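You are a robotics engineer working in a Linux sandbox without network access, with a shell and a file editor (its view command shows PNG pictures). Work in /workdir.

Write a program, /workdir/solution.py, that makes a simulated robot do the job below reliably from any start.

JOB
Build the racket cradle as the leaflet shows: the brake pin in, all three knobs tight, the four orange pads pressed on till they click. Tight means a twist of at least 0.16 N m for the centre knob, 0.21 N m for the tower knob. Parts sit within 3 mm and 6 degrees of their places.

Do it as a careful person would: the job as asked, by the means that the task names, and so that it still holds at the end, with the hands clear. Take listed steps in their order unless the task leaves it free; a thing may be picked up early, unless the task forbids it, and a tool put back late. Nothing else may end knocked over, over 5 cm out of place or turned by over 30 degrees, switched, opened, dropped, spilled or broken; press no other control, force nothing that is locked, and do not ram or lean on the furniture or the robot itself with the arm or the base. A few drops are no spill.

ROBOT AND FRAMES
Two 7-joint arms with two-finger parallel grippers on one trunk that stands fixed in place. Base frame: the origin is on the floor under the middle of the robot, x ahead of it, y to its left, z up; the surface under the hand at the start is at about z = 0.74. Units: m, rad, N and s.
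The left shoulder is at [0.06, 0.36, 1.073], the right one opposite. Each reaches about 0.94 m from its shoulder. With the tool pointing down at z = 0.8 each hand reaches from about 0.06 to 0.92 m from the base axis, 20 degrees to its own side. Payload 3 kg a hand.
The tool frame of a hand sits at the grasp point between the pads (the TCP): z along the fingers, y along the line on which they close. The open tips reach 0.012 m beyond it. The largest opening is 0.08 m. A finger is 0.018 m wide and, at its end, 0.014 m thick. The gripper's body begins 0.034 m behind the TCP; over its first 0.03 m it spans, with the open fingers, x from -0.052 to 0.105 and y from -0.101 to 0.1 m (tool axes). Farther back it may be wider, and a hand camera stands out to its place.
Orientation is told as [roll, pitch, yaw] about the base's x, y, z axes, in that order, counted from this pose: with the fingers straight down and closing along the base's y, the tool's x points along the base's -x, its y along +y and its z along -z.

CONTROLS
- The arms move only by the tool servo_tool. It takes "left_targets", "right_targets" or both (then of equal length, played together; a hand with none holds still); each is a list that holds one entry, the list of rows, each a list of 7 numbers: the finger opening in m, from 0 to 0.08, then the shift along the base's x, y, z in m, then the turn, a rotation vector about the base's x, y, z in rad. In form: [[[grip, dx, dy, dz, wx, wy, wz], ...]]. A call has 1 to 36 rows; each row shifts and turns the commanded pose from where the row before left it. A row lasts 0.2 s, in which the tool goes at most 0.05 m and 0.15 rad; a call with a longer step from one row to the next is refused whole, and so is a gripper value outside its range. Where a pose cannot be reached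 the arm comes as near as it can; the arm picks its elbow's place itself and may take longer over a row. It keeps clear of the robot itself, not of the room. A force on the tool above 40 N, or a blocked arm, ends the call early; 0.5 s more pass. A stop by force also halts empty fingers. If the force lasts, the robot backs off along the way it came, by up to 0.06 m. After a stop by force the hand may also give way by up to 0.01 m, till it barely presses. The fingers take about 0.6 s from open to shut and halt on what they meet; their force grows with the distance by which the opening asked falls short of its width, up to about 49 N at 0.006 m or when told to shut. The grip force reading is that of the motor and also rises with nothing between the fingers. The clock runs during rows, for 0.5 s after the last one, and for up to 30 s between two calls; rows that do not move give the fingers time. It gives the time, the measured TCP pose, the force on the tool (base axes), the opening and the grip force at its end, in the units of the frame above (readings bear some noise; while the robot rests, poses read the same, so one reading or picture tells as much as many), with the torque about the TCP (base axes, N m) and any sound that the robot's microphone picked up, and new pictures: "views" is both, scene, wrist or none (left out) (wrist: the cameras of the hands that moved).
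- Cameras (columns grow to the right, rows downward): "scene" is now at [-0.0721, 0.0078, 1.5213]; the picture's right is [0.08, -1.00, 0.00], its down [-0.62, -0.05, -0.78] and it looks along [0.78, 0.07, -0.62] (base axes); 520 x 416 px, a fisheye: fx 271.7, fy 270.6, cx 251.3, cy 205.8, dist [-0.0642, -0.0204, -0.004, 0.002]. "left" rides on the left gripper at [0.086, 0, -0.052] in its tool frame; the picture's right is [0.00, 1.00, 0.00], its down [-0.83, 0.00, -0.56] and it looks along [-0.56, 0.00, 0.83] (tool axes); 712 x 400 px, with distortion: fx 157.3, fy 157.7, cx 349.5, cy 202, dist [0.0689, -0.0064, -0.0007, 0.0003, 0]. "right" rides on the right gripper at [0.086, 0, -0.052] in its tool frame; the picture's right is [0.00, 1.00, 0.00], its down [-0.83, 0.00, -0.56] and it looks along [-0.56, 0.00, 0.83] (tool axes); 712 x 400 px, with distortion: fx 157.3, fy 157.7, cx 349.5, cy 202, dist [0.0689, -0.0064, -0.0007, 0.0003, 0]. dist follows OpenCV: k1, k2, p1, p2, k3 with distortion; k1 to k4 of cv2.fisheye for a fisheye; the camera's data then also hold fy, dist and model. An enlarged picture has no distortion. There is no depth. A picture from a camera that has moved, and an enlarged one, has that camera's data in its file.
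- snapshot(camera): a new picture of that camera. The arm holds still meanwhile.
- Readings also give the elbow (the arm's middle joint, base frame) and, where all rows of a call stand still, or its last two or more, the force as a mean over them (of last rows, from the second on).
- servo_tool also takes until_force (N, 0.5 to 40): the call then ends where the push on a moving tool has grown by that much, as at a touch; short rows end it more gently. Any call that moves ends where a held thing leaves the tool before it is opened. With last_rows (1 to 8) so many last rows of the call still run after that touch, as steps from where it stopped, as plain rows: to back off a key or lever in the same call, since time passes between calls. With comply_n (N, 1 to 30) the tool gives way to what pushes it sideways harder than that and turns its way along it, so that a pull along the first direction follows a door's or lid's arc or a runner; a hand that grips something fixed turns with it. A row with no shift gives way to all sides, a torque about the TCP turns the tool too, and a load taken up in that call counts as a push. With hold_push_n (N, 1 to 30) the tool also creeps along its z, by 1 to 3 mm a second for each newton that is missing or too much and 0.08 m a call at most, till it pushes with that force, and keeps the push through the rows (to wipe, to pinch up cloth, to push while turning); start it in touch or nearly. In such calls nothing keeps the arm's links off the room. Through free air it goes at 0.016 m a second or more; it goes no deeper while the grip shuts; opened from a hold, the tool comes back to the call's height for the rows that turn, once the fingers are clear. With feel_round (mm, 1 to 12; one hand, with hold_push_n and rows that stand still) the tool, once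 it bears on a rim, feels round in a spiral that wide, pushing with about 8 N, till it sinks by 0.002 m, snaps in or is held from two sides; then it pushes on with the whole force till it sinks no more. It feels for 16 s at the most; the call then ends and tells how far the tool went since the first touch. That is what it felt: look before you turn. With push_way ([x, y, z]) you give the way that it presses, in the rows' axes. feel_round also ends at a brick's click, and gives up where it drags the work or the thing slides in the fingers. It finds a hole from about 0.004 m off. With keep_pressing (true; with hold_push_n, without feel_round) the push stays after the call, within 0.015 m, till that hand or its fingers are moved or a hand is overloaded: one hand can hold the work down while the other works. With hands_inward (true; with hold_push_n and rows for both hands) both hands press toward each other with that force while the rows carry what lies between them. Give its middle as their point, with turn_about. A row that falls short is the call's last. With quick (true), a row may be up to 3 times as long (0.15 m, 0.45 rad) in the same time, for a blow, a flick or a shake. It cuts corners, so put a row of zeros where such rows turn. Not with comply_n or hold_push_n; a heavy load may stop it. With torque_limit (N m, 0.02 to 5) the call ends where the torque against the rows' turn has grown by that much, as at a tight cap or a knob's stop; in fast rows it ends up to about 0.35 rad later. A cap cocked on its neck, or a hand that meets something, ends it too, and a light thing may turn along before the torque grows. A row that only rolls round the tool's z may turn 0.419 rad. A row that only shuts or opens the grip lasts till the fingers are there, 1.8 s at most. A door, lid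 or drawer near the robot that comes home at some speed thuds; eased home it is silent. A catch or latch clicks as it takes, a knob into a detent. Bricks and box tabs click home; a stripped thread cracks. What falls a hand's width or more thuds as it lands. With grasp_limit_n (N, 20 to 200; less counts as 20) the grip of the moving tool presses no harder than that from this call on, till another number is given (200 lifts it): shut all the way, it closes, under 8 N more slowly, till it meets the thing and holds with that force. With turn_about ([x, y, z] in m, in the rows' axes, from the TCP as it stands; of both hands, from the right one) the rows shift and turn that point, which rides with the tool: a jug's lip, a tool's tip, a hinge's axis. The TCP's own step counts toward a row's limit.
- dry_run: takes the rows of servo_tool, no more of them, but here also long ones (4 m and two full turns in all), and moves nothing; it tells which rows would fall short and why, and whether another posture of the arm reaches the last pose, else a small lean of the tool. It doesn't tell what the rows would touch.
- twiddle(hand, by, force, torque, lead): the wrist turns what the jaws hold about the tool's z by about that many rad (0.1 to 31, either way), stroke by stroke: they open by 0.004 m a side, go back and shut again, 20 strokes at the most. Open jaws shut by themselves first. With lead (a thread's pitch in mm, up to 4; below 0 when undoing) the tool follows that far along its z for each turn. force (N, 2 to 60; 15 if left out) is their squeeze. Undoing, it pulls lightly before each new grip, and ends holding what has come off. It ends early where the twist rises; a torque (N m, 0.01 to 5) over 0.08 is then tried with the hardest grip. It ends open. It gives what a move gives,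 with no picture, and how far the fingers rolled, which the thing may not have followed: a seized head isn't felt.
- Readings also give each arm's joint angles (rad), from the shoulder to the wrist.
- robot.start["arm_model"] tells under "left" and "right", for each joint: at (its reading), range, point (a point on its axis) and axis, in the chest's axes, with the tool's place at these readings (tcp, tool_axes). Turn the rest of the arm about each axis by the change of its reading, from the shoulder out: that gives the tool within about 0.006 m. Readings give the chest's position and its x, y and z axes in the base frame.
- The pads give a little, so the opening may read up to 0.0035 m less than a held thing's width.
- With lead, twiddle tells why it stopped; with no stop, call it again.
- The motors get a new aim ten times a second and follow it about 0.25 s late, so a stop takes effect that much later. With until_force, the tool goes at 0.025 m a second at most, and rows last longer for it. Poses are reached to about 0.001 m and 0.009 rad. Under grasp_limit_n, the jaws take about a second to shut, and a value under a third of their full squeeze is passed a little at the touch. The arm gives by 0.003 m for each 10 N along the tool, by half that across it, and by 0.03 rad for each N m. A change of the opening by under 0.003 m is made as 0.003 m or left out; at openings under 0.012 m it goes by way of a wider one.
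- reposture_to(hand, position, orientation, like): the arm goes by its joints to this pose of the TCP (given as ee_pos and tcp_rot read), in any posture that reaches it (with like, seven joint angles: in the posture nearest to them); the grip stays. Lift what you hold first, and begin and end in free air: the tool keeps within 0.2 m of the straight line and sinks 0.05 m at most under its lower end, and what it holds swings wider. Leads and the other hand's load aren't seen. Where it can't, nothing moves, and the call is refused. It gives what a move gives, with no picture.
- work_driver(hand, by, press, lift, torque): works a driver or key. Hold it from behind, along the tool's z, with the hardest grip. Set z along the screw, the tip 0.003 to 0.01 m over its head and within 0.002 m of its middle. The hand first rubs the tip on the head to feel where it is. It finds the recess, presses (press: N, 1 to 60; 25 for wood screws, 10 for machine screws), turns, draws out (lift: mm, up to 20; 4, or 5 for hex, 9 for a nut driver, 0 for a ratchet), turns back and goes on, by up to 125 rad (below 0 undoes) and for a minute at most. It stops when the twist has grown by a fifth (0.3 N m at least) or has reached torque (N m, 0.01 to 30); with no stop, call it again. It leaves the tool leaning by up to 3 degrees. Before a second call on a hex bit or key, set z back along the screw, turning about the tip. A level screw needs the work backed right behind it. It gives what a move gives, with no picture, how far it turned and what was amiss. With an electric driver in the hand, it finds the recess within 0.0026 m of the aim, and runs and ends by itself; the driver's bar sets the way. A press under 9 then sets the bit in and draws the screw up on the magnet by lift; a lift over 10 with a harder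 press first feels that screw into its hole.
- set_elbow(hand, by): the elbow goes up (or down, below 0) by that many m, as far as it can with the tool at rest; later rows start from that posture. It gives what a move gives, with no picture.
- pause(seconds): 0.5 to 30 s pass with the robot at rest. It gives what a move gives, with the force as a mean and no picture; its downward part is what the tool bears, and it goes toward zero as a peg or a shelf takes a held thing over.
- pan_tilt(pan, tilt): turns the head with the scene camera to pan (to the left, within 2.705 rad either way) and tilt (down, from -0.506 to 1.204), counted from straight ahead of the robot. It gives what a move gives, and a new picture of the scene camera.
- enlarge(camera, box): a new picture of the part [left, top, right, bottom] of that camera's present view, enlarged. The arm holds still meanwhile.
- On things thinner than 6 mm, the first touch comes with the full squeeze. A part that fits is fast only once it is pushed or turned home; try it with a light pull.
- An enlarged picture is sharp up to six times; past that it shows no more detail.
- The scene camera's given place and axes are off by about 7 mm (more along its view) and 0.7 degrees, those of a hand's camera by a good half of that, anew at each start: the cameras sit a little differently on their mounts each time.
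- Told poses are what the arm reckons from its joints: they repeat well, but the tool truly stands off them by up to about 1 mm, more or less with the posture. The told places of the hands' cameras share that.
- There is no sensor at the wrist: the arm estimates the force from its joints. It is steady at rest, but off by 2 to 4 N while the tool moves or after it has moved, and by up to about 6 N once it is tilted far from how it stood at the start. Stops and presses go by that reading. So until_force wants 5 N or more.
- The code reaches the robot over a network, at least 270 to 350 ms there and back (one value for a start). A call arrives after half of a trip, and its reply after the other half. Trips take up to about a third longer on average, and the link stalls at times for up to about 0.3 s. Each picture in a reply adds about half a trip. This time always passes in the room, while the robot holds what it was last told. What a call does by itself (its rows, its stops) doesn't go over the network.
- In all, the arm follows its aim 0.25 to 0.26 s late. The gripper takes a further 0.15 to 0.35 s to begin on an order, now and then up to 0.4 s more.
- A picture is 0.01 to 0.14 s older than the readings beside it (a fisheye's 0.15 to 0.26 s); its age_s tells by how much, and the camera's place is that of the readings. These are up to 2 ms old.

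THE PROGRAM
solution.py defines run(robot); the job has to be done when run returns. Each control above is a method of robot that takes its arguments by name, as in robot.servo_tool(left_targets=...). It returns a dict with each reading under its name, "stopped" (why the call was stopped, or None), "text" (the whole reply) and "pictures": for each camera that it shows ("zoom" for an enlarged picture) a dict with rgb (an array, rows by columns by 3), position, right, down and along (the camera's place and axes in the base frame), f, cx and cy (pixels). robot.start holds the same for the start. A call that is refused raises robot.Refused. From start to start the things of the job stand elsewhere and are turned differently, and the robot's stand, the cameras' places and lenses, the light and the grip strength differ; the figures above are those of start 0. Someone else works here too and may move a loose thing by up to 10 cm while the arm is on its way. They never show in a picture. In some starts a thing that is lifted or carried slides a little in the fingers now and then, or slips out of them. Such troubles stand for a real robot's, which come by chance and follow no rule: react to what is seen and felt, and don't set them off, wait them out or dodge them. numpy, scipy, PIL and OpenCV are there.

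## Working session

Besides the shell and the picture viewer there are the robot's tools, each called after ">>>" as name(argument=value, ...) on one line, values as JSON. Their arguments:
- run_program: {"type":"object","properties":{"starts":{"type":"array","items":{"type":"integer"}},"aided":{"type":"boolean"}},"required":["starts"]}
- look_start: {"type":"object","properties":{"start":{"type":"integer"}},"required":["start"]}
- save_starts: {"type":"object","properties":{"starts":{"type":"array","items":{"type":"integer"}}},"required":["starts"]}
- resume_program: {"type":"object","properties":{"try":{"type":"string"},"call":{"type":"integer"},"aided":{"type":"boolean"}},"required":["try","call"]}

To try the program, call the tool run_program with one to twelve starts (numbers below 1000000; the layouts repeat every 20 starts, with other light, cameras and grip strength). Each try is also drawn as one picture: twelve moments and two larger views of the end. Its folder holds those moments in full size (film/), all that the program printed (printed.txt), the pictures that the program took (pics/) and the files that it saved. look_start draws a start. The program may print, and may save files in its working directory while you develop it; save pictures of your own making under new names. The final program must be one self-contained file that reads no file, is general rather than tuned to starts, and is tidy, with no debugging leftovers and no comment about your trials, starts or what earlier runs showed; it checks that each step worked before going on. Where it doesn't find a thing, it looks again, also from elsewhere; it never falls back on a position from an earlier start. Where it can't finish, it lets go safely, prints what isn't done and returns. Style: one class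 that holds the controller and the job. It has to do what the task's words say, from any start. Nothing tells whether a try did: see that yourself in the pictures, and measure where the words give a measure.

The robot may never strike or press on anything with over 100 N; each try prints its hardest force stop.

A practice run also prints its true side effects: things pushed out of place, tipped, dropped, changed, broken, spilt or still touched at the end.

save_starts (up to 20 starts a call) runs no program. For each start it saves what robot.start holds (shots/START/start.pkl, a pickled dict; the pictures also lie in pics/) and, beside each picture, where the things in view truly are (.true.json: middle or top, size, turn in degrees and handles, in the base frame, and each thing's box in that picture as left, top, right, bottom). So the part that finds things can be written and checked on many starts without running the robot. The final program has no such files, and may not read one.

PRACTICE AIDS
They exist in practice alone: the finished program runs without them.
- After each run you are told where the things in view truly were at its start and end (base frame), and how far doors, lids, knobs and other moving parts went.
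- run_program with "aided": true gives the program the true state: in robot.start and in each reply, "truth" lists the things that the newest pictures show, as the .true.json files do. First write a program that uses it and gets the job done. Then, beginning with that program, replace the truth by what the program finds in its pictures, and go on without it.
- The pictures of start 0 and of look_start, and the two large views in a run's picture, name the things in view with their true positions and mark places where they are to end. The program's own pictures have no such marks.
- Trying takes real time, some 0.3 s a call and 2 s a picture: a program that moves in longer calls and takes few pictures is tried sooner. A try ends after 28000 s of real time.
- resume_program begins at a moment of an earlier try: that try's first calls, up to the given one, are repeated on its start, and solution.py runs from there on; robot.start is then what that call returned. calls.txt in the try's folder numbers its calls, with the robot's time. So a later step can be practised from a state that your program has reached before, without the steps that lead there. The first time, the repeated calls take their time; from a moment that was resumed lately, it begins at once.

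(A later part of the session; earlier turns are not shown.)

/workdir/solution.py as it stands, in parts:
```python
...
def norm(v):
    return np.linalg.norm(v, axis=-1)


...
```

>>> run_program(starts=[129,149,136,137,138,139,140,141,142,143,144,145])

```text
start 129: the program ran to its end; ended at 2035 s after 873 calls; force stops 0; side effects: none; picture: runs/046_start129/film.png
truly, at the start (base frame, m): cradle base middle [0.518, 0.03, 0.78], turned -90.0 degrees; thrust ring middle [0.702, -0.205, 0.752], turned 90.0 degrees; turntable bar middle [0.728, 0.119, 0.79], turned -80.0 degrees; brake pin middle [0.702, -0.27, 0.776], turned 90.0 degrees; tower block middle [0.638, -0.157, 0.773], turned 60.0 degrees; shoulder arm middle [0.711, 0.449, 0.776], turned 2.0 degrees; head support middle [0.488, 0.554, 0.775], turned -53.0 degrees; tower block middle [0.614, -0.302, 0.773], turned 106.0 degrees; shoulder arm middle [0.596, 0.445, 0.776], turned 2.0 degrees; head support middle [0.5, 0.426, 0.775], turned -48.0 degrees; centre knob middle [0.702, -0.14, 0.757], turned 90.0 degrees; tower knob middle [0.576, -0.156, 0.757], turned -35.0 degrees; shoulder pad middle [0.483, -0.127, 0.761], turned 90.0 degrees; shoulder pad middle [0.483, -0.179, 0.761], turned 90.0 degrees; tower knob middle [0.616, -0.233, 0.757], turned 102.0 degrees; shoulder pad middle [0.534, -0.215, 0.761], turned -89.0 degrees
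truly, at the end (base frame, m): cradle base middle [0.518, 0.03, 0.78], turned -90.0 degrees; thrust ring middle [0.518, 0.03, 0.784], turned 24.0 degrees; turntable bar middle [0.518, 0.031, 0.839], turned -90.0 degrees; brake pin middle [0.518, -0.025, 0.792], turned 99.0 degrees; tower block middle [0.518, 0.18, 0.826], turned 90.0 degrees; shoulder arm middle [0.518, -0.098, 0.879], turned -90.0 degrees; head support middle [0.518, -0.109, 0.888], turned -93.0 degrees; tower block middle [0.518, -0.118, 0.826], turned 89.0 degrees; shoulder arm middle [0.518, 0.16, 0.879], turned 89.0 degrees; head support middle [0.518, 0.171, 0.888], turned 87.0 degrees; centre knob middle [0.518, 0.03, 0.81], turned 99.0 degrees; tower knob middle [0.518, -0.129, 0.882], turned -142.0 degrees; shoulder pad middle [0.606, -0.063, 0.906], turned 58.0 degrees; shoulder pad middle [0.43, -0.064, 0.906], turned 68.0 degrees; tower knob middle [0.519, 0.191, 0.882], turned 124.0 degrees; shoulder pad middle [0.605, 0.124, 0.905], turned -110.0 degrees
Setback: the pad slipped out of the fingers.
The cradle is built.

start 149: the program ran to its end; ended at 2254 s after 939 calls; force stops 0; side effects: none; picture: runs/046_start149/film.png
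truly, at the start (base frame, m): cradle base middle [0.518, 0.03, 0.78], turned -90.0 degrees; thrust ring middle [0.702, -0.205, 0.752], turned 90.0 degrees; turntable bar middle [0.728, 0.119, 0.79], turned -80.0 degrees; brake pin middle [0.702, -0.27, 0.776], turned 90.0 degrees; tower block middle [0.638, -0.157, 0.773], turned 60.0 degrees; shoulder arm middle [0.711, 0.449, 0.776], turned 2.0 degrees; head support middle [0.488, 0.554, 0.775], turned -53.0 degrees; tower block middle [0.614, -0.302, 0.773], turned 106.0 degrees; shoulder arm middle [0.596, 0.445, 0.776], turned 2.0 degrees; head support middle [0.5, 0.426, 0.775], turned -48.0 degrees; centre knob middle [0.702, -0.14, 0.757], turned 90.0 degrees; tower knob middle [0.576, -0.156, 0.757], turned -35.0 degrees; shoulder pad middle [0.483, -0.127, 0.761], turned 90.0 degrees; shoulder pad middle [0.483, -0.179, 0.761], turned 90.0 degrees; tower knob middle [0.616, -0.233, 0.757], turned 102.0 degrees; shoulder pad middle [0.534, -0.215, 0.761], turned -89.0 degrees
truly, at the end (base frame, m): cradle base middle [0.518, 0.03, 0.78], turned -91.0 degrees; thrust ring middle [0.518, 0.03, 0.784], turned 26.0 degrees; turntable bar middle [0.519, 0.031, 0.839], turned -91.0 degrees; brake pin middle [0.517, -0.025, 0.793], turned 112.0 degrees; tower block middle [0.521, 0.18, 0.826], turned 88.0 degrees; shoulder arm middle [0.516, -0.099, 0.879], turned -91.0 degrees; head support middle [0.516, -0.109, 0.888], turned -95.0 degrees; tower block middle [0.516, -0.118, 0.826], turned 89.0 degrees; shoulder arm middle [0.522, 0.16, 0.879], turned 89.0 degrees; head support middle [0.521, 0.17, 0.888], turned 87.0 degrees; centre knob middle [0.518, 0.03, 0.81], turned -38.0 degrees; tower knob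 middle [0.515, -0.129, 0.882], turned -144.0 degrees; shoulder pad middle [0.428, -0.062, 0.905], turned 94.0 degrees; shoulder pad middle [0.604, -0.065, 0.905], turned 82.0 degrees; tower knob middle [0.522, 0.191, 0.882], turned 112.0 degrees; shoulder pad middle [0.609, 0.123, 0.905], turned -101.0 degrees
The cradle is built.

start 136: the program ran to its end; ended at 2150 s after 882 calls; force stops 0; side effects: none; picture: runs/046_start136/film.png
truly, at the start (base frame, m): cradle base middle [0.646, 0.141, 0.78], turned -61.0 degrees; thrust ring middle [0.752, -0.155, 0.752], turned 90.0 degrees; turntable bar middle [0.817, 0.171, 0.79], turned -91.0 degrees; brake pin middle [0.731, -0.211, 0.757], turned -19.0 degrees; tower block middle [0.667, -0.146, 0.773], turned -157.0 degrees; shoulder arm middle [0.736, 0.542, 0.776], turned 2.0 degrees; head support middle [0.523, 0.588, 0.775], turned -88.0 degrees; tower block middle [0.68, -0.209, 0.773], turned -90.0 degrees; shoulder arm middle [0.621, 0.538, 0.776], turned 2.0 degrees; head support middle [0.526, 0.483, 0.775], turned -88.0 degrees; centre knob middle [0.752, -0.09, 0.757], turned 90.0 degrees; tower knob middle [0.63, -0.084, 0.757], turned -130.0 degrees; shoulder pad middle [0.505, -0.036, 0.753], turned 61.0 degrees; shoulder pad middle [0.601, -0.137, 0.761], turned -179.0 degrees; tower knob middle [0.582, -0.219, 0.757], turned 16.0 degrees; shoulder pad middle [0.559, -0.163, 0.761], turned -64.0 degrees
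truly, at the end (base frame, m): cradle base middle [0.646, 0.141, 0.78], turned -61.0 degrees; thrust ring middle [0.645, 0.14, 0.784], turned 120.0 degrees; turntable bar middle [0.645, 0.14, 0.839], turned -62.0 degrees; brake pin middle [0.672, 0.092, 0.792], turned 82.0 degrees; tower block middle [0.575, 0.271, 0.826], turned -62.0 degrees; shoulder arm middle [0.707, 0.026, 0.879], turned -62.0 degrees; head support middle [0.578, 0.263, 0.888], turned 115.0 degrees; tower block middle [0.716, 0.008, 0.826], turned -61.0 degrees; shoulder arm middle [0.583, 0.254, 0.879], turned 118.0 degrees; head support middle [0.712, 0.017, 0.888], turned -65.0 degrees; centre knob middle [0.646, 0.141, 0.81], turned -58.0 degrees; tower knob middle [0.569, 0.281, 0.882], turned 153.0 degrees; shoulder pad middle [0.613, 0.015, 0.905], turned 65.0 degrees; shoulder pad middle [0.677, 0.265, 0.905], turned -174.0 degrees; tower knob middle [0.721, -0.001, 0.882], turned -17.0 degrees; shoulder pad middle [0.522, 0.181, 0.905], turned -57.0 degrees
The cradle is built.

start 137: the program ran to its end; ended at 2211 s after 963 calls; force stops 0; side effects: none; picture: runs/046_start137/film.png
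truly, at the start (base frame, m): cradle base middle [0.414, 0.001, 0.78], turned 114.0 degrees; thrust ring middle [0.552, -0.405, 0.752], turned 90.0 degrees; turntable bar middle [0.595, -0.103, 0.79], turned -94.0 degrees; brake pin middle [0.361, -0.405, 0.757], turned 136.0 degrees; tower block middle [0.48, -0.349, 0.773], turned -90.0 degrees; shoulder arm middle [0.537, 0.295, 0.776], turned 7.0 degrees; head support middle [0.343, 0.344, 0.775], turned -81.0 degrees; tower block middle [0.501, -0.508, 0.773], turned -90.0 degrees; shoulder arm middle [0.423, 0.28, 0.776], turned 7.0 degrees; head support middle [0.348, 0.195, 0.775], turned 94.0 degrees; centre knob middle [0.552, -0.34, 0.757], turned 90.0 degrees; tower knob middle [0.482, -0.437, 0.757], turned -67.0 degrees; shoulder pad middle [0.295, -0.286, 0.753], turned 74.0 degrees; shoulder pad middle [0.308, -0.414, 0.761], turned 82.0 degrees; tower knob middle [0.405, -0.455, 0.757], turned 90.0 degrees; shoulder pad middle [0.415, -0.414, 0.761], turned 86.0 degrees
truly, at the end (base frame, m): cradle base middle [0.411, -0.003, 0.78], turned 111.0 degrees; thrust ring middle [0.411, -0.003, 0.784], turned 111.0 degrees; turntable bar middle [0.411, -0.002, 0.839], turned -69.0 degrees; brake pin middle [0.391, 0.048, 0.792], turned -25.0 degrees; tower block middle [0.357, 0.137, 0.826], turned -70.0 degrees; shoulder arm middle [0.457, -0.123, 0.879], turned -69.0 degrees; head support middle [0.461, -0.133, 0.888], turned -72.0 degrees; tower block middle [0.464, -0.142, 0.826], turned -70.0 degrees; shoulder arm middle [0.365, 0.118, 0.879], turned 111.0 degrees; head support middle [0.361, 0.128, 0.888], turned 111.0 degrees; centre knob middle [0.411, -0.003, 0.81], turned 110.0 degrees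; tower knob middle [0.354, 0.147, 0.882], turned -13.0 degrees; shoulder pad middle [0.363, -0.121, 0.906], turned 89.0 degrees; shoulder pad middle [0.527, -0.06, 0.906], turned 109.0 degrees; tower knob middle [0.468, -0.152, 0.882], turned 75.0 degrees; shoulder pad middle [0.46, 0.117, 0.905], turned 143.0 degrees
Setback: the bar slipped out of the fingers.
Setback: the pad slipped out of the fingers.
The cradle is built.

start 138: the program ran to its end; ended at 2321 s after 1005 calls; force stops 1, the hardest at 40 N; side effects: none; picture: runs/046_start138/film.png
truly, at the start (base frame, m): cradle base middle [0.568, 0.168, 0.78], turned 19.0 degrees; thrust ring middle [0.752, -0.205, 0.752], turned 90.0 degrees; turntable bar middle [0.772, 0.118, 0.79], turned 85.0 degrees; brake pin middle [0.55, -0.229, 0.757], turned 103.0 degrees; tower block middle [0.692, -0.204, 0.773], turned -98.0 degrees; shoulder arm middle [0.749, 0.46, 0.776], turned 0.0 degrees; head support middle [0.536, 0.512, 0.775], turned -90.0 degrees; tower block middle [0.67, -0.308, 0.773], turned -21.0 degrees; shoulder arm middle [0.634, 0.459, 0.776], turned 0.0 degrees; head support middle [0.547, 0.39, 0.775], turned 102.0 degrees; centre knob middle [0.752, -0.14, 0.757], turned 90.0 degrees; tower knob middle [0.605, -0.155, 0.757], turned 90.0 degrees; shoulder pad middle [0.598, -0.101, 0.761], turned 176.0 degrees; shoulder pad middle [0.532, -0.273, 0.761], turned -148.0 degrees; tower knob middle [0.606, -0.264, 0.757], turned -171.0 degrees; shoulder pad middle [0.629, -0.208, 0.761], turned 158.0 degrees
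truly, at the end (base frame, m): cradle base middle [0.568, 0.168, 0.78], turned 19.0 degrees; thrust ring middle [0.568, 0.169, 0.784], turned 81.0 degrees; turntable bar middle [0.568, 0.169, 0.839], turned 20.0 degrees; brake pin middle [0.62, 0.187, 0.792], turned -172.0 degrees; tower block middle [0.708, 0.219, 0.826], turned -162.0 degrees; shoulder arm middle [0.69, 0.212, 0.879], turned 20.0 degrees; head support middle [0.437, 0.121, 0.888], turned -162.0 degrees; tower block middle [0.428, 0.118, 0.826], turned 19.0 degrees; shoulder arm middle [0.446, 0.125, 0.879], turned -161.0 degrees; head support middle [0.7, 0.216, 0.888], turned 18.0 degrees; centre knob middle [0.568, 0.168, 0.81], turned 67.0 degrees; tower knob middle [0.719, 0.222, 0.882], turned 100.0 degrees; shoulder pad middle [0.627, 0.283, 0.905], turned -159.0 degrees; shoulder pad middle [0.508, 0.054, 0.906], turned -127.0 degrees; tower knob middle [0.417, 0.115, 0.882], turned -158.0 degrees; shoulder pad middle [0.45, 0.22, 0.906], turned -173.0 degrees
Setback: the ring slipped out of the fingers.
Setback: the block slipped out of the fingers.
Setback: the arm slipped out of the fingers.
Setback: the arm slipped out of the fingers.
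The cradle is built.

start 139: the program ran to its end; ended at 2285 s after 964 calls; force stops 0; side effects: none; picture: runs/046_start139/film.png
truly, at the start (base frame, m): cradle base middle [0.551, 0.199, 0.78], turned 95.0 degrees; thrust ring middle [0.652, -0.155, 0.752], turned 90.0 degrees; turntable bar middle [0.717, 0.164, 0.79], turned -82.0 degrees; brake pin middle [0.475, -0.235, 0.757], turned -73.0 degrees; tower block middle [0.581, -0.145, 0.773], turned -30.0 degrees; shoulder arm middle [0.634, 0.543, 0.776], turned 5.0 degrees; head support middle [0.489, 0.616, 0.775], turned 89.0 degrees; tower block middle [0.58, -0.209, 0.773], turned -90.0 degrees; shoulder arm middle [0.515, 0.461, 0.776], turned -170.0 degrees; head support middle [0.427, 0.475, 0.775], turned -85.0 degrees; centre knob middle [0.652, -0.09, 0.757], turned 90.0 degrees; tower knob middle [0.491, -0.134, 0.757], turned -85.0 degrees; shoulder pad middle [0.433, -0.077, 0.761], turned 90.0 degrees; shoulder pad middle [0.408, -0.128, 0.761], turned 60.0 degrees; tower knob middle [0.534, -0.225, 0.757], turned -173.0 degrees; shoulder pad middle [0.517, -0.083, 0.761], turned -22.0 degrees
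truly, at the end (base frame, m): cradle base middle [0.551, 0.199, 0.78], turned 95.0 degrees; thrust ring middle [0.551, 0.199, 0.784], turned 96.0 degrees; turntable bar middle [0.551, 0.199, 0.839], turned -85.0 degrees; brake pin middle [0.546, 0.254, 0.793], turned 104.0 degrees; tower block middle [0.537, 0.348, 0.826], turned -88.0 degrees; shoulder arm middle [0.54, 0.328, 0.879], turned 94.0 degrees; head support middle [0.539, 0.338, 0.888], turned 94.0 degrees; tower block middle [0.564, 0.051, 0.826], turned -86.0 degrees; shoulder arm middle [0.562, 0.07, 0.879], turned -85.0 degrees; head support middle [0.563, 0.06, 0.888], turned -86.0 degrees; centre knob middle [0.551, 0.199, 0.81], turned 110.0 degrees; tower knob middle [0.537, 0.359, 0.882], turned -93.0 degrees; shoulder pad middle [0.63, 0.3, 0.906], turned 128.0 degrees; shoulder pad middle [0.647, 0.113, 0.906], turned 78.0 degrees; tower knob middle [0.565, 0.04, 0.882], turned 178.0 degrees; shoulder pad middle [0.471, 0.098, 0.905], turned -10.0 degrees
Setback: the pin has moved.
The cradle is built.

start 140: the program ran to its end; ended at 2187 s after 942 calls; force stops 1, the hardest at 41 N; side effects: none; picture: runs/046_start140/film.png
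truly, at the start (base frame, m): cradle base middle [0.436, 0.152, 0.78], turned 160.0 degrees; thrust ring middle [0.53, -0.251, 0.752], turned -79.0 degrees; turntable bar middle [0.664, 0.099, 0.79], turned -96.0 degrees; brake pin middle [0.364, -0.248, 0.757], turned -17.0 degrees; tower block middle [0.382, -0.336, 0.773], turned 118.0 degrees; shoulder arm middle [0.57, 0.423, 0.776], turned 2.0 degrees; head support middle [0.353, 0.478, 0.775], turned 69.0 degrees; tower block middle [0.468, -0.322, 0.773], turned 57.0 degrees; shoulder arm middle [0.455, 0.419, 0.776], turned 2.0 degrees; head support middle [0.36, 0.365, 0.775], turned -88.0 degrees; centre knob middle [0.602, -0.19, 0.757], turned 90.0 degrees; tower knob middle [0.455, -0.205, 0.757], turned 90.0 degrees; shoulder pad middle [0.482, -0.12, 0.752], turned -9.0 degrees; shoulder pad middle [0.531, -0.182, 0.761], turned -109.0 degrees; tower knob middle [0.357, -0.187, 0.757], turned 65.0 degrees; shoulder pad middle [0.538, -0.33, 0.761], turned 127.0 degrees
truly, at the end (base frame, m): cradle base middle [0.436, 0.152, 0.78], turned 160.0 degrees; thrust ring middle [0.436, 0.152, 0.784], turned -68.0 degrees; turntable bar middle [0.435, 0.152, 0.839], turned -20.0 degrees; brake pin middle [0.384, 0.17, 0.792], turned 150.0 degrees; tower block middle [0.575, 0.101, 0.826], turned 158.0 degrees; shoulder arm middle [0.557, 0.107, 0.879], turned -20.0 degrees; head support middle [0.566, 0.104, 0.888], turned -19.0 degrees; tower block middle [0.295, 0.201, 0.826], turned -23.0 degrees; shoulder arm middle [0.315, 0.196, 0.879], turned 160.0 degrees; head support middle [0.304, 0.2, 0.888], turned 160.0 degrees; centre knob middle [0.436, 0.152, 0.81], turned 84.0 degrees; tower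 knob middle [0.285, 0.206, 0.882], turned 73.0 degrees; shoulder pad middle [0.553, 0.201, 0.906], turned 88.0 degrees; shoulder pad middle [0.377, 0.267, 0.906], turned -79.0 degrees; tower knob middle [0.585, 0.097, 0.882], turned 20.0 degrees; shoulder pad middle [0.494, 0.036, 0.905], turned 156.0 degrees
The cradle is built.

start 141: the program ran to its end; ended at 2219 s after 912 calls; force stops 0; side effects: none; picture: runs/046_start141/film.png
truly, at the start (base frame, m): cradle base middle [0.577, 0.127, 0.78], turned 130.0 degrees; thrust ring middle [0.752, -0.205, 0.752], turned 90.0 degrees; turntable bar middle [0.775, 0.134, 0.79], turned -103.0 degrees; brake pin middle [0.537, -0.184, 0.757], turned -10.0 degrees; tower block middle [0.68, -0.149, 0.773], turned -90.0 degrees; shoulder arm middle [0.754, 0.459, 0.776], turned -1.0 degrees; head support middle [0.543, 0.518, 0.775], turned -91.0 degrees; tower block middle [0.596, -0.308, 0.773], turned -159.0 degrees; shoulder arm middle [0.639, 0.462, 0.776], turned -1.0 degrees; head support middle [0.541, 0.413, 0.775], turned -91.0 degrees; centre knob middle [0.691, -0.286, 0.757], turned 3.0 degrees; tower knob middle [0.521, -0.248, 0.757], turned -101.0 degrees; shoulder pad middle [0.528, -0.111, 0.761], turned -97.0 degrees; shoulder pad middle [0.622, -0.201, 0.761], turned -138.0 degrees; tower knob middle [0.759, -0.309, 0.757], turned 178.0 degrees; shoulder pad middle [0.529, -0.302, 0.761], turned 27.0 degrees
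truly, at the end (base frame, m): cradle base middle [0.577, 0.127, 0.78], turned 130.0 degrees; thrust ring middle [0.577, 0.128, 0.784], turned 114.0 degrees; turntable bar middle [0.577, 0.127, 0.839], turned -50.0 degrees; brake pin middle [0.541, 0.169, 0.792], turned 102.0 degrees; tower block middle [0.481, 0.242, 0.826], turned -50.0 degrees; shoulder arm middle [0.66, 0.027, 0.879], turned -50.0 degrees; head support middle [0.487, 0.234, 0.888], turned 128.0 degrees; tower block middle [0.672, 0.013, 0.826], turned 129.0 degrees; shoulder arm middle [0.494, 0.227, 0.879], turned 130.0 degrees; head support middle [0.666, 0.019, 0.888], turned -52.0 degrees; centre knob middle [0.577, 0.127, 0.81], turned -4.0 degrees; tower knob middle [0.679, 0.004, 0.882], turned -150.0 degrees; shoulder pad middle [0.584, 0.256, 0.906], turned -56.0 degrees; shoulder pad middle [0.449, 0.144, 0.905], turned -110.0 degrees; tower knob middle [0.475, 0.25, 0.882], turned 164.0 degrees; shoulder pad middle [0.705, 0.111, 0.905], turned 54.0 degrees
The cradle is built.

start 142: the program ran to its end; ended at 2152 s after 836 calls; force stops 0; side effects: none; picture: runs/046_start142/film.png
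truly, at the start (base frame, m): cradle base middle [0.55, 0.13, 0.78], turned 169.0 degrees; thrust ring middle [0.693, -0.256, 0.752], turned 87.0 degrees; turntable bar middle [0.722, 0.091, 0.79], turned 93.0 degrees; brake pin middle [0.689, -0.321, 0.776], turned 87.0 degrees; tower block middle [0.486, -0.264, 0.773], turned 87.0 degrees; shoulder arm middle [0.684, 0.453, 0.776], turned 7.0 degrees; head support middle [0.467, 0.48, 0.775], turned -83.0 degrees; tower block middle [0.629, -0.355, 0.773], turned -75.0 degrees; shoulder arm middle [0.57, 0.439, 0.776], turned 7.0 degrees; head support middle [0.48, 0.376, 0.775], turned -83.0 degrees; centre knob middle [0.697, -0.191, 0.757], turned 87.0 degrees; tower knob middle [0.538, -0.236, 0.757], turned -90.0 degrees; shoulder pad middle [0.556, -0.151, 0.761], turned 92.0 degrees; shoulder pad middle [0.459, -0.195, 0.761], turned -118.0 degrees; tower knob middle [0.519, -0.344, 0.757], turned 66.0 degrees; shoulder pad middle [0.62, -0.297, 0.761], turned 111.0 degrees
truly, at the end (base frame, m): cradle base middle [0.55, 0.13, 0.78], turned 169.0 degrees; thrust ring middle [0.55, 0.13, 0.784], turned 77.0 degrees; turntable bar middle [0.549, 0.13, 0.839], turned 169.0 degrees; brake pin middle [0.496, 0.141, 0.793], turned 123.0 degrees; tower block middle [0.695, 0.102, 0.826], turned 170.0 degrees; shoulder arm middle [0.676, 0.107, 0.879], turned -11.0 degrees; head support middle [0.412, 0.156, 0.888], turned 166.0 degrees; tower block middle [0.404, 0.158, 0.826], turned -9.0 degrees; shoulder arm middle [0.422, 0.155, 0.879], turned 169.0 degrees; head support middle [0.686, 0.105, 0.888], turned -14.0 degrees; centre knob middle [0.55, 0.13, 0.81], turned 68.0 degrees; tower knob middle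 [0.392, 0.16, 0.882], turned -83.0 degrees; shoulder pad middle [0.474, 0.234, 0.905], turned 109.0 degrees; shoulder pad middle [0.44, 0.061, 0.905], turned -86.0 degrees; tower knob middle [0.707, 0.101, 0.882], turned 76.0 degrees; shoulder pad middle [0.659, 0.2, 0.906], turned 137.0 degrees
Setback: the centre knob has moved.
The cradle is built.

start 143: the program ran to its end; ended at 2158 s after 866 calls; force stops 0; side effects: none; picture: runs/046_start143/film.png
truly, at the start (base frame, m): cradle base middle [0.668, 0.174, 0.78], turned -93.0 degrees; thrust ring middle [0.752, -0.205, 0.752], turned 90.0 degrees; turntable bar middle [0.807, 0.13, 0.79], turned -92.0 degrees; brake pin middle [0.517, -0.222, 0.757], turned 58.0 degrees; tower block middle [0.682, -0.139, 0.773], turned 105.0 degrees; shoulder arm middle [0.738, 0.464, 0.776], turned 6.0 degrees; head support middle [0.487, 0.569, 0.772], turned 115.0 degrees; tower block middle [0.67, -0.305, 0.773], turned 99.0 degrees; shoulder arm middle [0.624, 0.453, 0.776], turned 6.0 degrees; head support middle [0.536, 0.4, 0.775], turned 113.0 degrees; centre knob middle [0.761, -0.136, 0.757], turned -65.0 degrees; tower knob middle [0.605, -0.155, 0.757], turned 90.0 degrees; shoulder pad middle [0.548, -0.118, 0.761], turned -175.0 degrees; shoulder pad middle [0.6, -0.292, 0.761], turned -58.0 degrees; tower knob middle [0.534, -0.282, 0.757], turned -48.0 degrees; shoulder pad middle [0.637, -0.205, 0.761], turned 137.0 degrees
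truly, at the end (base frame, m): cradle base middle [0.667, 0.174, 0.78], turned -93.0 degrees; thrust ring middle [0.668, 0.174, 0.784], turned -9.0 degrees; turntable bar middle [0.668, 0.175, 0.839], turned -93.0 degrees; brake pin middle [0.665, 0.119, 0.792], turned 97.0 degrees; tower block middle [0.676, 0.323, 0.826], turned -93.0 degrees; shoulder arm middle [0.66, 0.045, 0.879], turned -93.0 degrees; head support middle [0.66, 0.036, 0.888], turned -95.0 degrees; tower block middle [0.66, 0.025, 0.826], turned 87.0 degrees; shoulder arm middle [0.674, 0.304, 0.879], turned 87.0 degrees; head support middle [0.675, 0.314, 0.888], turned 84.0 degrees; centre knob middle [0.667, 0.174, 0.81], turned 159.0 degrees; tower knob middle [0.676, 0.335, 0.882], turned 64.0 degrees; shoulder pad middle [0.76, 0.264, 0.905], turned -150.0 degrees; shoulder pad middle [0.75, 0.075, 0.905], turned -46.0 degrees; tower knob middle [0.659, 0.015, 0.882], turned -44.0 degrees; shoulder pad middle [0.584, 0.274, 0.905], turned 157.0 degrees
The cradle is built.

start 144: the program ran to its end; ended at 2237 s after 968 calls; force stops 0; side effects: none; picture: runs/046_start144/film.png
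truly, at the start (base frame, m): cradle base middle [0.441, 0.172, 0.78], turned -149.0 degrees; thrust ring middle [0.602, -0.255, 0.752], turned 90.0 degrees; turntable bar middle [0.656, 0.099, 0.79], turned -79.0 degrees; brake pin middle [0.57, -0.329, 0.772], turned 149.0 degrees; tower block middle [0.536, -0.236, 0.773], turned 43.0 degrees; shoulder arm middle [0.57, 0.455, 0.776], turned 1.0 degrees; head support middle [0.357, 0.503, 0.775], turned -89.0 degrees; tower block middle [0.53, -0.309, 0.773], turned -91.0 degrees; shoulder arm middle [0.455, 0.452, 0.776], turned 1.0 degrees; head support middle [0.359, 0.398, 0.775], turned -89.0 degrees; centre knob middle [0.602, -0.19, 0.757], turned 90.0 degrees; tower knob middle [0.455, -0.205, 0.757], turned 90.0 degrees; shoulder pad middle [0.57, -0.135, 0.753], turned 47.0 degrees; shoulder pad middle [0.406, -0.242, 0.761], turned -166.0 degrees; tower knob middle [0.455, -0.305, 0.757], turned 90.0 degrees; shoulder pad middle [0.383, -0.281, 0.761], turned 90.0 degrees
truly, at the end (base frame, m): cradle base middle [0.441, 0.172, 0.78], turned -149.0 degrees; thrust ring middle [0.441, 0.173, 0.784], turned 102.0 degrees; turntable bar middle [0.441, 0.172, 0.839], turned -149.0 degrees; brake pin middle [0.393, 0.145, 0.793], turned 38.0 degrees; tower block middle [0.569, 0.248, 0.826], turned 30.0 degrees; shoulder arm middle [0.552, 0.238, 0.879], turned 30.0 degrees; head support middle [0.561, 0.244, 0.888], turned 27.0 degrees; tower block middle [0.313, 0.097, 0.826], turned -150.0 degrees; shoulder arm middle [0.33, 0.106, 0.879], turned -150.0 degrees; head support middle [0.321, 0.101, 0.888], turned -150.0 degrees; centre knob middle [0.441, 0.172, 0.81], turned 14.0 degrees; tower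 knob middle [0.579, 0.254, 0.882], turned 97.0 degrees; shoulder pad middle [0.316, 0.2, 0.906], turned 75.0 degrees; shoulder pad middle [0.566, 0.144, 0.905], turned -150.0 degrees; tower knob middle [0.303, 0.091, 0.882], turned 113.0 degrees; shoulder pad middle [0.478, 0.297, 0.906], turned 132.0 degrees
Setback: the bar slipped out of the fingers.
Setback: the centre knob slipped out of the fingers.
Setback: the block slipped out of the fingers.
Setback: the right arm finds no way.
The cradle is built.

start 145: the program ran to its end; ended at 2089 s after 856 calls; force stops 0; side effects: none; picture: runs/046_start145/film.png
truly, at the start (base frame, m): cradle base middle [0.426, 0.144, 0.78], turned 128.0 degrees; thrust ring middle [0.583, -0.217, 0.752], turned -159.0 degrees; turntable bar middle [0.639, 0.141, 0.79], turned -96.0 degrees; brake pin middle [0.418, -0.158, 0.757], turned -69.0 degrees; tower block middle [0.53, -0.149, 0.773], turned -90.0 degrees; shoulder arm middle [0.61, 0.49, 0.776], turned 176.0 degrees; head support middle [0.393, 0.523, 0.775], turned -95.0 degrees; tower block middle [0.548, -0.305, 0.773], turned 32.0 degrees; shoulder arm middle [0.486, 0.568, 0.776], turned -12.0 degrees; head support middle [0.471, 0.392, 0.775], turned 60.0 degrees; centre knob middle [0.602, -0.14, 0.757], turned 90.0 degrees; tower knob middle [0.364, -0.273, 0.757], turned -29.0 degrees; shoulder pad middle [0.364, -0.115, 0.761], turned -79.0 degrees; shoulder pad middle [0.478, -0.251, 0.761], turned 0.0 degrees; tower knob middle [0.418, -0.257, 0.757], turned 0.0 degrees; shoulder pad middle [0.49, -0.207, 0.761], turned 175.0 degrees
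truly, at the end (base frame, m): cradle base middle [0.426, 0.145, 0.78], turned 128.0 degrees; thrust ring middle [0.425, 0.145, 0.784], turned -160.0 degrees; turntable bar middle [0.425, 0.145, 0.839], turned -52.0 degrees; brake pin middle [0.391, 0.189, 0.793], turned -79.0 degrees; tower block middle [0.517, 0.029, 0.826], turned -53.0 degrees; shoulder arm middle [0.345, 0.247, 0.879], turned 127.0 degrees; head support middle [0.338, 0.255, 0.888], turned 125.0 degrees; tower block middle [0.333, 0.263, 0.826], turned 129.0 degrees; shoulder arm middle [0.505, 0.043, 0.879], turned -52.0 degrees; head support middle [0.511, 0.035, 0.888], turned -52.0 degrees; centre knob middle [0.426, 0.145, 0.81], turned 61.0 degrees; tower knob middle [0.524, 0.02, 0.882], turned -26.0 degrees; shoulder pad middle [0.414, 0.017, 0.906], turned -72.0 degrees; shoulder pad middle [0.296, 0.166, 0.905], turned 36.0 degrees; tower knob middle [0.326, 0.271, 0.882], turned 35.0 degrees; shoulder pad middle [0.436, 0.273, 0.905], turned -169.0 degrees
The cradle is built.
```

```bash
cd /workdir; cmp solution.py dev/final_v046.py && echo same
cat > /tmp/dev46.py <<'E'
import numpy as np
D={
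129:"518 30 -90|518 30|518 31 -90|518 -25|518 180 90,518 -118 89|518 -98 -90,518 160 89|518 -109 -93,518 171 87|518 30|518 -129,519 191|606 -63,430 -64,605 124",
149:"518 30 -91|518 30|519 31 -91|517 -25|521 180 88,516 -118 89|516 -99 -91,522 160 89|516 -109 -95,521 170 87|518 30|515 -129,522 191|428 -62,604 -65,609 123",
136:"646 141 -61|645 140|645 140 -62|672 92|575 271 -62,716 8 -61|707 26 -62,583 254 118|578 263 115,712 17 -65|646 141|569 281,721 -1|613 15,677 265,522 181",
137:"411 -3 111|411 -3|411 -2 -69|391 48|357 137 -70,464 -142 -70|457 -123 -69,365 118 111|461 -133 -72,361 128 111|411 -3|354 147,468 -152|363 -121,527 -60,460 117",
138:"568 168 19|568 169|568 169 20|620 187|708 219 -162,428 118 19|690 212 20,446 125 -161|437 121 -162,700 216 18|568 168|719 222,417 115|627 283,508 54,450 220",
139:"551 199 95|551 199|551 199 -85|546 254|537 348 -88,564 51 -86|540 328 94,562 70 -85|539 338 94,563 60 -86|551 199|537 359,565 40|630 300,647 113,471 98",
140:"436 152 160|436 152|435 152 -20|384 170|575 101 158,295 201 -23|557 107 -20,315 196 160|566 104 -19,304 200 160|436 152|285 206,585 97|553 201,377 267,494 36",
141:"577 127 130|577 128|577 127 -50|541 169|481 242 -50,672 13 129|660 27 -50,494 227 130|487 234 128,666 19 -52|577 127|679 4,475 250|584 256,449 144,705 111",
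142:"550 130 169|550 130|549 130 169|496 141|695 102 170,404 158 -9|676 107 -11,422 155 169|412 156 166,686 105 -14|550 130|392 160,707 101|474 234,440 61,659 200",
143:"667 174 -93|668 174|668 175 -93|665 119|676 323 -93,660 25 87|660 45 -93,674 304 87|660 36 -95,675 314 84|667 174|676 335,659 15|760 264,750 75,584 274",
144:"441 172 -149|441 173|441 172 -149|393 145|569 248 30,313 97 -150|552 238 30,330 106 -150|561 244 27,321 101 -150|441 172|579 254,303 91|316 200,566 144,478 297",
145:"426 145 128|425 145|425 145 -52|391 189|517 29 -53,333 263 129|345 247 127,505 43 -52|338 255 125,511 35 -52|426 145|524 20,326 271|414 17,296 166,436 273"}
names='base ring bar pin block arm support cknob tknob pad'.split()
X={'ring':(0,0),'bar':(0,0),'pin':(55,0),'block':(149,0),'arm':(129,0),'support':(139.5,0),'cknob':(0,0),'tknob':(160,0),'pad':(93.6,88.5)}
R=lambda a:np.array([[np.cos(a),-np.sin(a)],[np.sin(a),np.cos(a)]])
for s,t in D.items():
    P={n:[np.array(x.split(),float) for x in g.split(',')] for n,g in zip(names,t.split('|'))}
    for ref in ('base','bar'):
        b=P[ref][0]; out=[]
        for n in names[1:]:
            d=max(np.linalg.norm(np.abs((p[:2]-b[:2])@R(np.radians(b[2])))-X[n]) for p in P[n])
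            a=max([abs((p[2]-b[2]+90)%180-90) for p in P[n] if len(p)>2],default=None)
            out.append('%s %.1f%s'%(n,d,'' if a is None else '/%d°'%a))
        w=0
        for p in P['pad']:
            w=max(w,min(np.linalg.norm(p-(a[:2]+R(np.radians(a[2]))@(-35.4,y))) for a in P['arm'] for y in(-88.5,88.5)))
        print(s,ref.ljust(4),' '.join(out),'pad-on-arm %.1f'%w)
E
python /tmp/dev46.py; ls runs/046_start138; grep -n -i "force\|stop" runs/046_start138/calls.txt | grep -v until_force | head; cat runs/046_start144/printed.txt
```

```text
same
129 base ring 0.0 bar 1.0/0° pin 0.0 block 1.0/1° arm 1.0/1° support 1.5/3° cknob 0.0 tknob 1.4 pad 1.6 pad-on-arm 1.5
129 bar  ring 1.0 bar 0.0/0° pin 1.0 block 0.0/1° arm 0.0/1° support 0.5/3° cknob 1.0 tknob 1.0 pad 1.6 pad-on-arm 1.5
149 base ring 0.0 bar 1.4/0° pin 0.0 block 1.1/1° arm 2.0/0° support 0.8/4° cknob 0.0 tknob 1.6 pad 1.3 pad-on-arm 1.1
149 bar  ring 1.4 bar 0.0/0° pin 1.4 block 0.6/1° arm 1.3/0° support 0.8/4° cknob 1.4 tknob 1.2 pad 2.0 pad-on-arm 1.1
136 base ring 1.4 bar 1.4/1° pin 1.1 block 3.5/1° arm 2.7/1° support 2.6/4° cknob 0.0 tknob 3.3 pad 1.6 pad-on-arm 1.0
136 bar  ring 0.0 bar 0.0/0° pin 1.3 block 1.1/1° arm 1.4/0° support 1.5/3° cknob 1.4 tknob 0.9 pad 2.3 pad-on-arm 1.0
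137 base ring 0.0 bar 1.0/0° pin 0.5 block 1.1/1° arm 0.6/0° support 0.8/3° cknob 0.0 tknob 0.7 pad 1.5 pad-on-arm 1.8
137 bar  ring 1.0 bar 0.0/0° pin 1.4 block 1.0/1° arm 0.6/0° support 0.8/3° cknob 1.0 tknob 0.7 pad 2.3 pad-on-arm 1.8
138 base ring 1.0 bar 1.0/1° pin 1.1 block 2.6/1° arm 2.0/1° support 2.6/1° cknob 0.0 tknob 1.9 pad 1.4 pad-on-arm 1.2
138 bar  ring 0.0 bar 0.0/0° pin 0.9 block 1.0/2° arm 1.4/1° support 1.2/2° cknob 1.0 tknob 1.8 pad 2.3 pad-on-arm 1.2
139 base ring 0.0 bar 0.0/0° pin 0.3 block 1.2/3° arm 0.5/1° support 0.2/1° cknob 0.0 tknob 0.6 pad 1.0 pad-on-arm 1.4
139 bar  ring 0.0 bar 0.0/0° pin 0.3 block 1.2/3° arm 0.5/1° support 0.2/1° cknob 0.0 tknob 0.6 pad 1.0 pad-on-arm 1.4
140 base ring 0.0 bar 1.0/0° pin 0.9 block 2.2/3° arm 0.9/0° support 1.1/1° cknob 0.0 tknob 1.4 pad 2.5 pad-on-arm 1.6
140 bar  ring 1.0 bar 0.0/0° pin 1.1 block 2.0/3° arm 1.2/0° support 0.3/1° cknob 1.0 tknob 0.8 pad 2.2 pad-on-arm 1.6
141 base ring 1.0 bar 0.0/0° pin 0.7 block 0.9/1° arm 1.2/0° support 1.3/2° cknob 0.0 tknob 1.0 pad 2.2 pad-on-arm 1.0
141 bar  ring 1.0 bar 0.0/0° pin 0.7 block 0.9/1° arm 1.2/0° support 1.3/2° cknob 0.0 tknob 1.0 pad 2.2 pad-on-arm 1.0
142 base ring 0.0 bar 1.0/0° pin 0.5 block 1.3/2° arm 1.7/0° support 1.9/3° cknob 0.0 tknob 1.5 pad 1.2 pad-on-arm 1.2
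142 bar  ring 1.0 bar 0.0/0° pin 1.1 block 1.3/2° arm 1.7/0° support 1.6/3° cknob 1.0 tknob 1.8 pad 1.6 pad-on-arm 1.2
143 base ring 1.0 bar 1.4/0° pin 0.9 block 1.2/0° arm 1.2/0° support 1.3/3° cknob 0.0 tknob 1.4 pad 2.0 pad-on-arm 0.8
143 bar  ring 1.0 bar 0.0/0° pin 1.1 block 1.2/0° arm 1.7/0° support 0.8/3° cknob 1.4 tknob 0.7 pad 2.4 pad-on-arm 0.8
144 base ring 1.0 bar 0.0/0° pin 1.6 block 1.8/1° arm 0.6/1° support 0.9/4° cknob 0.0 tknob 1.6 pad 2.5 pad-on-arm 0.9
144 bar  ring 1.0 bar 0.0/0° pin 1.6 block 1.8/1° arm 0.6/1° support 0.9/4° cknob 0.0 tknob 1.6 pad 2.5 pad-on-arm 0.9
145 base ring 1.0 bar 1.0/0° pin 1.3 block 1.6/1° arm 1.6/1° support 2.1/3° cknob 0.0 tknob 1.5 pad 3.2 pad-on-arm 1.4
145 bar  ring 0.0 bar 0.0/0° pin 0.7 block 1.4/1° arm 0.7/1° support 1.1/3° cknob 1.0 tknob 1.2 pad 2.4 pad-on-arm 1.4
calls.txt
film
film.png
pics
printed.txt
solution.py
Setback: the bar slipped out of the fingers.
Setback: the centre knob slipped out of the fingers.
Setback: the block slipped out of the fingers.
Setback: the right arm finds no way.
The cradle is built.
```

View /workdir/runs/046_start138/film.png

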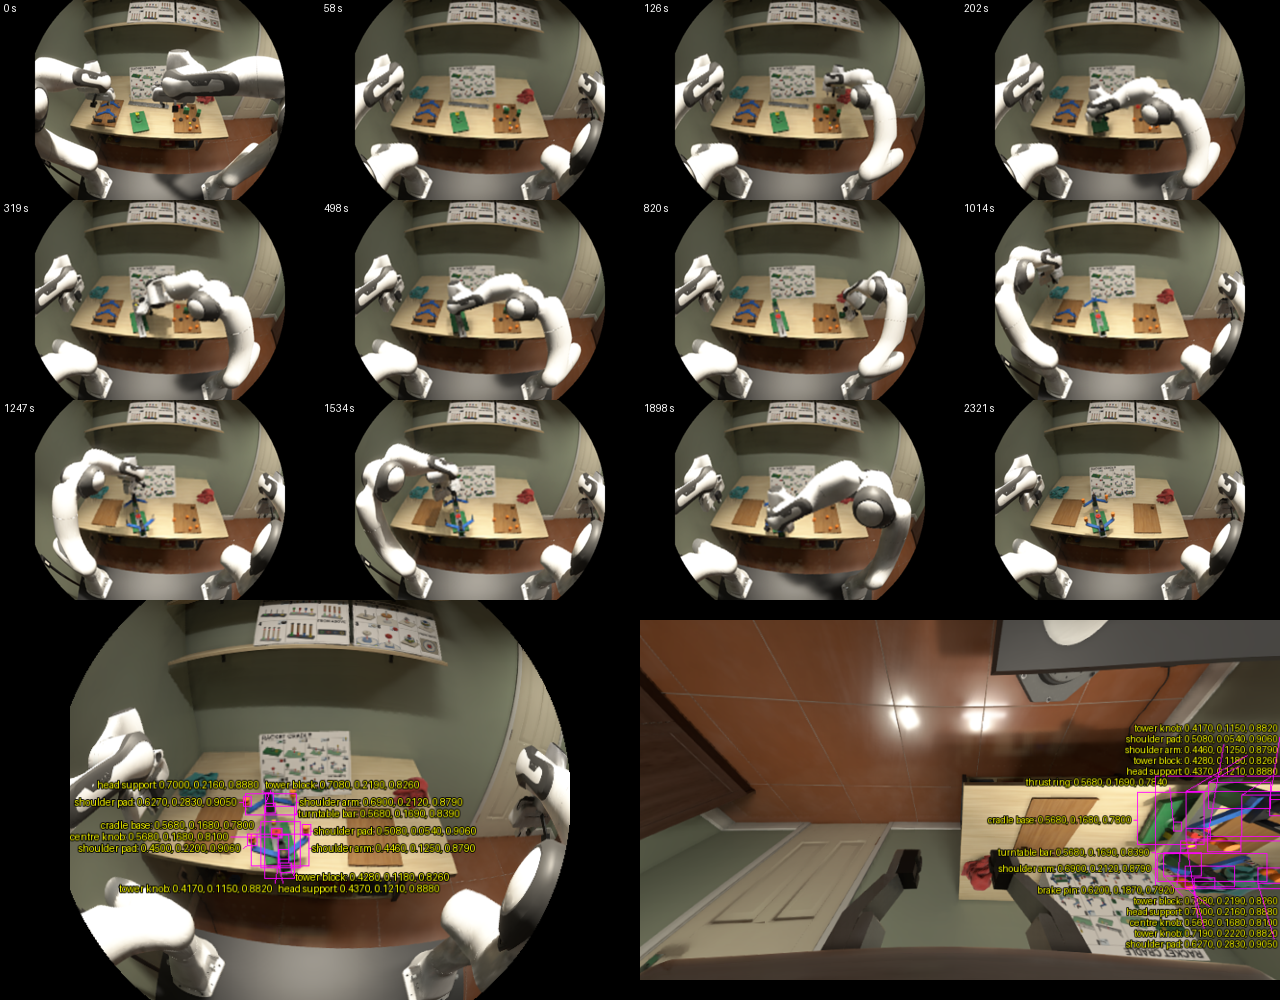

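```bash
cd /workdir; head -5 runs/046_start138/calls.txt | cut -c1-300; ls runs/046_start138/film; ls runs/046_start138/pics | tail -5; ls runs/046_start138/pics | wc -l; for s in 138 140; do echo == $s; cut -c1-400 runs/046_start$s/calls.txt | grep -n -i "stop" | head; done
```

```text
1 1.9 s servo_tool
2 3.3 s pause
3 3.6 s enlarge
4 6.7 s reposture_to
5 8.5 s servo_tool
00_0s.png
01_58s.png
02_126s.png
03_202s.png
04_319s.png
05_498s.png
06_820s.png
07_1014s.png
08_1247s.png
09_1534s.png
10_1898s.png
11_2321s.png
986_zoom.png
989_zoom.json
989_zoom.png
998_zoom.json
998_zoom.png
386
== 138
== 140
```

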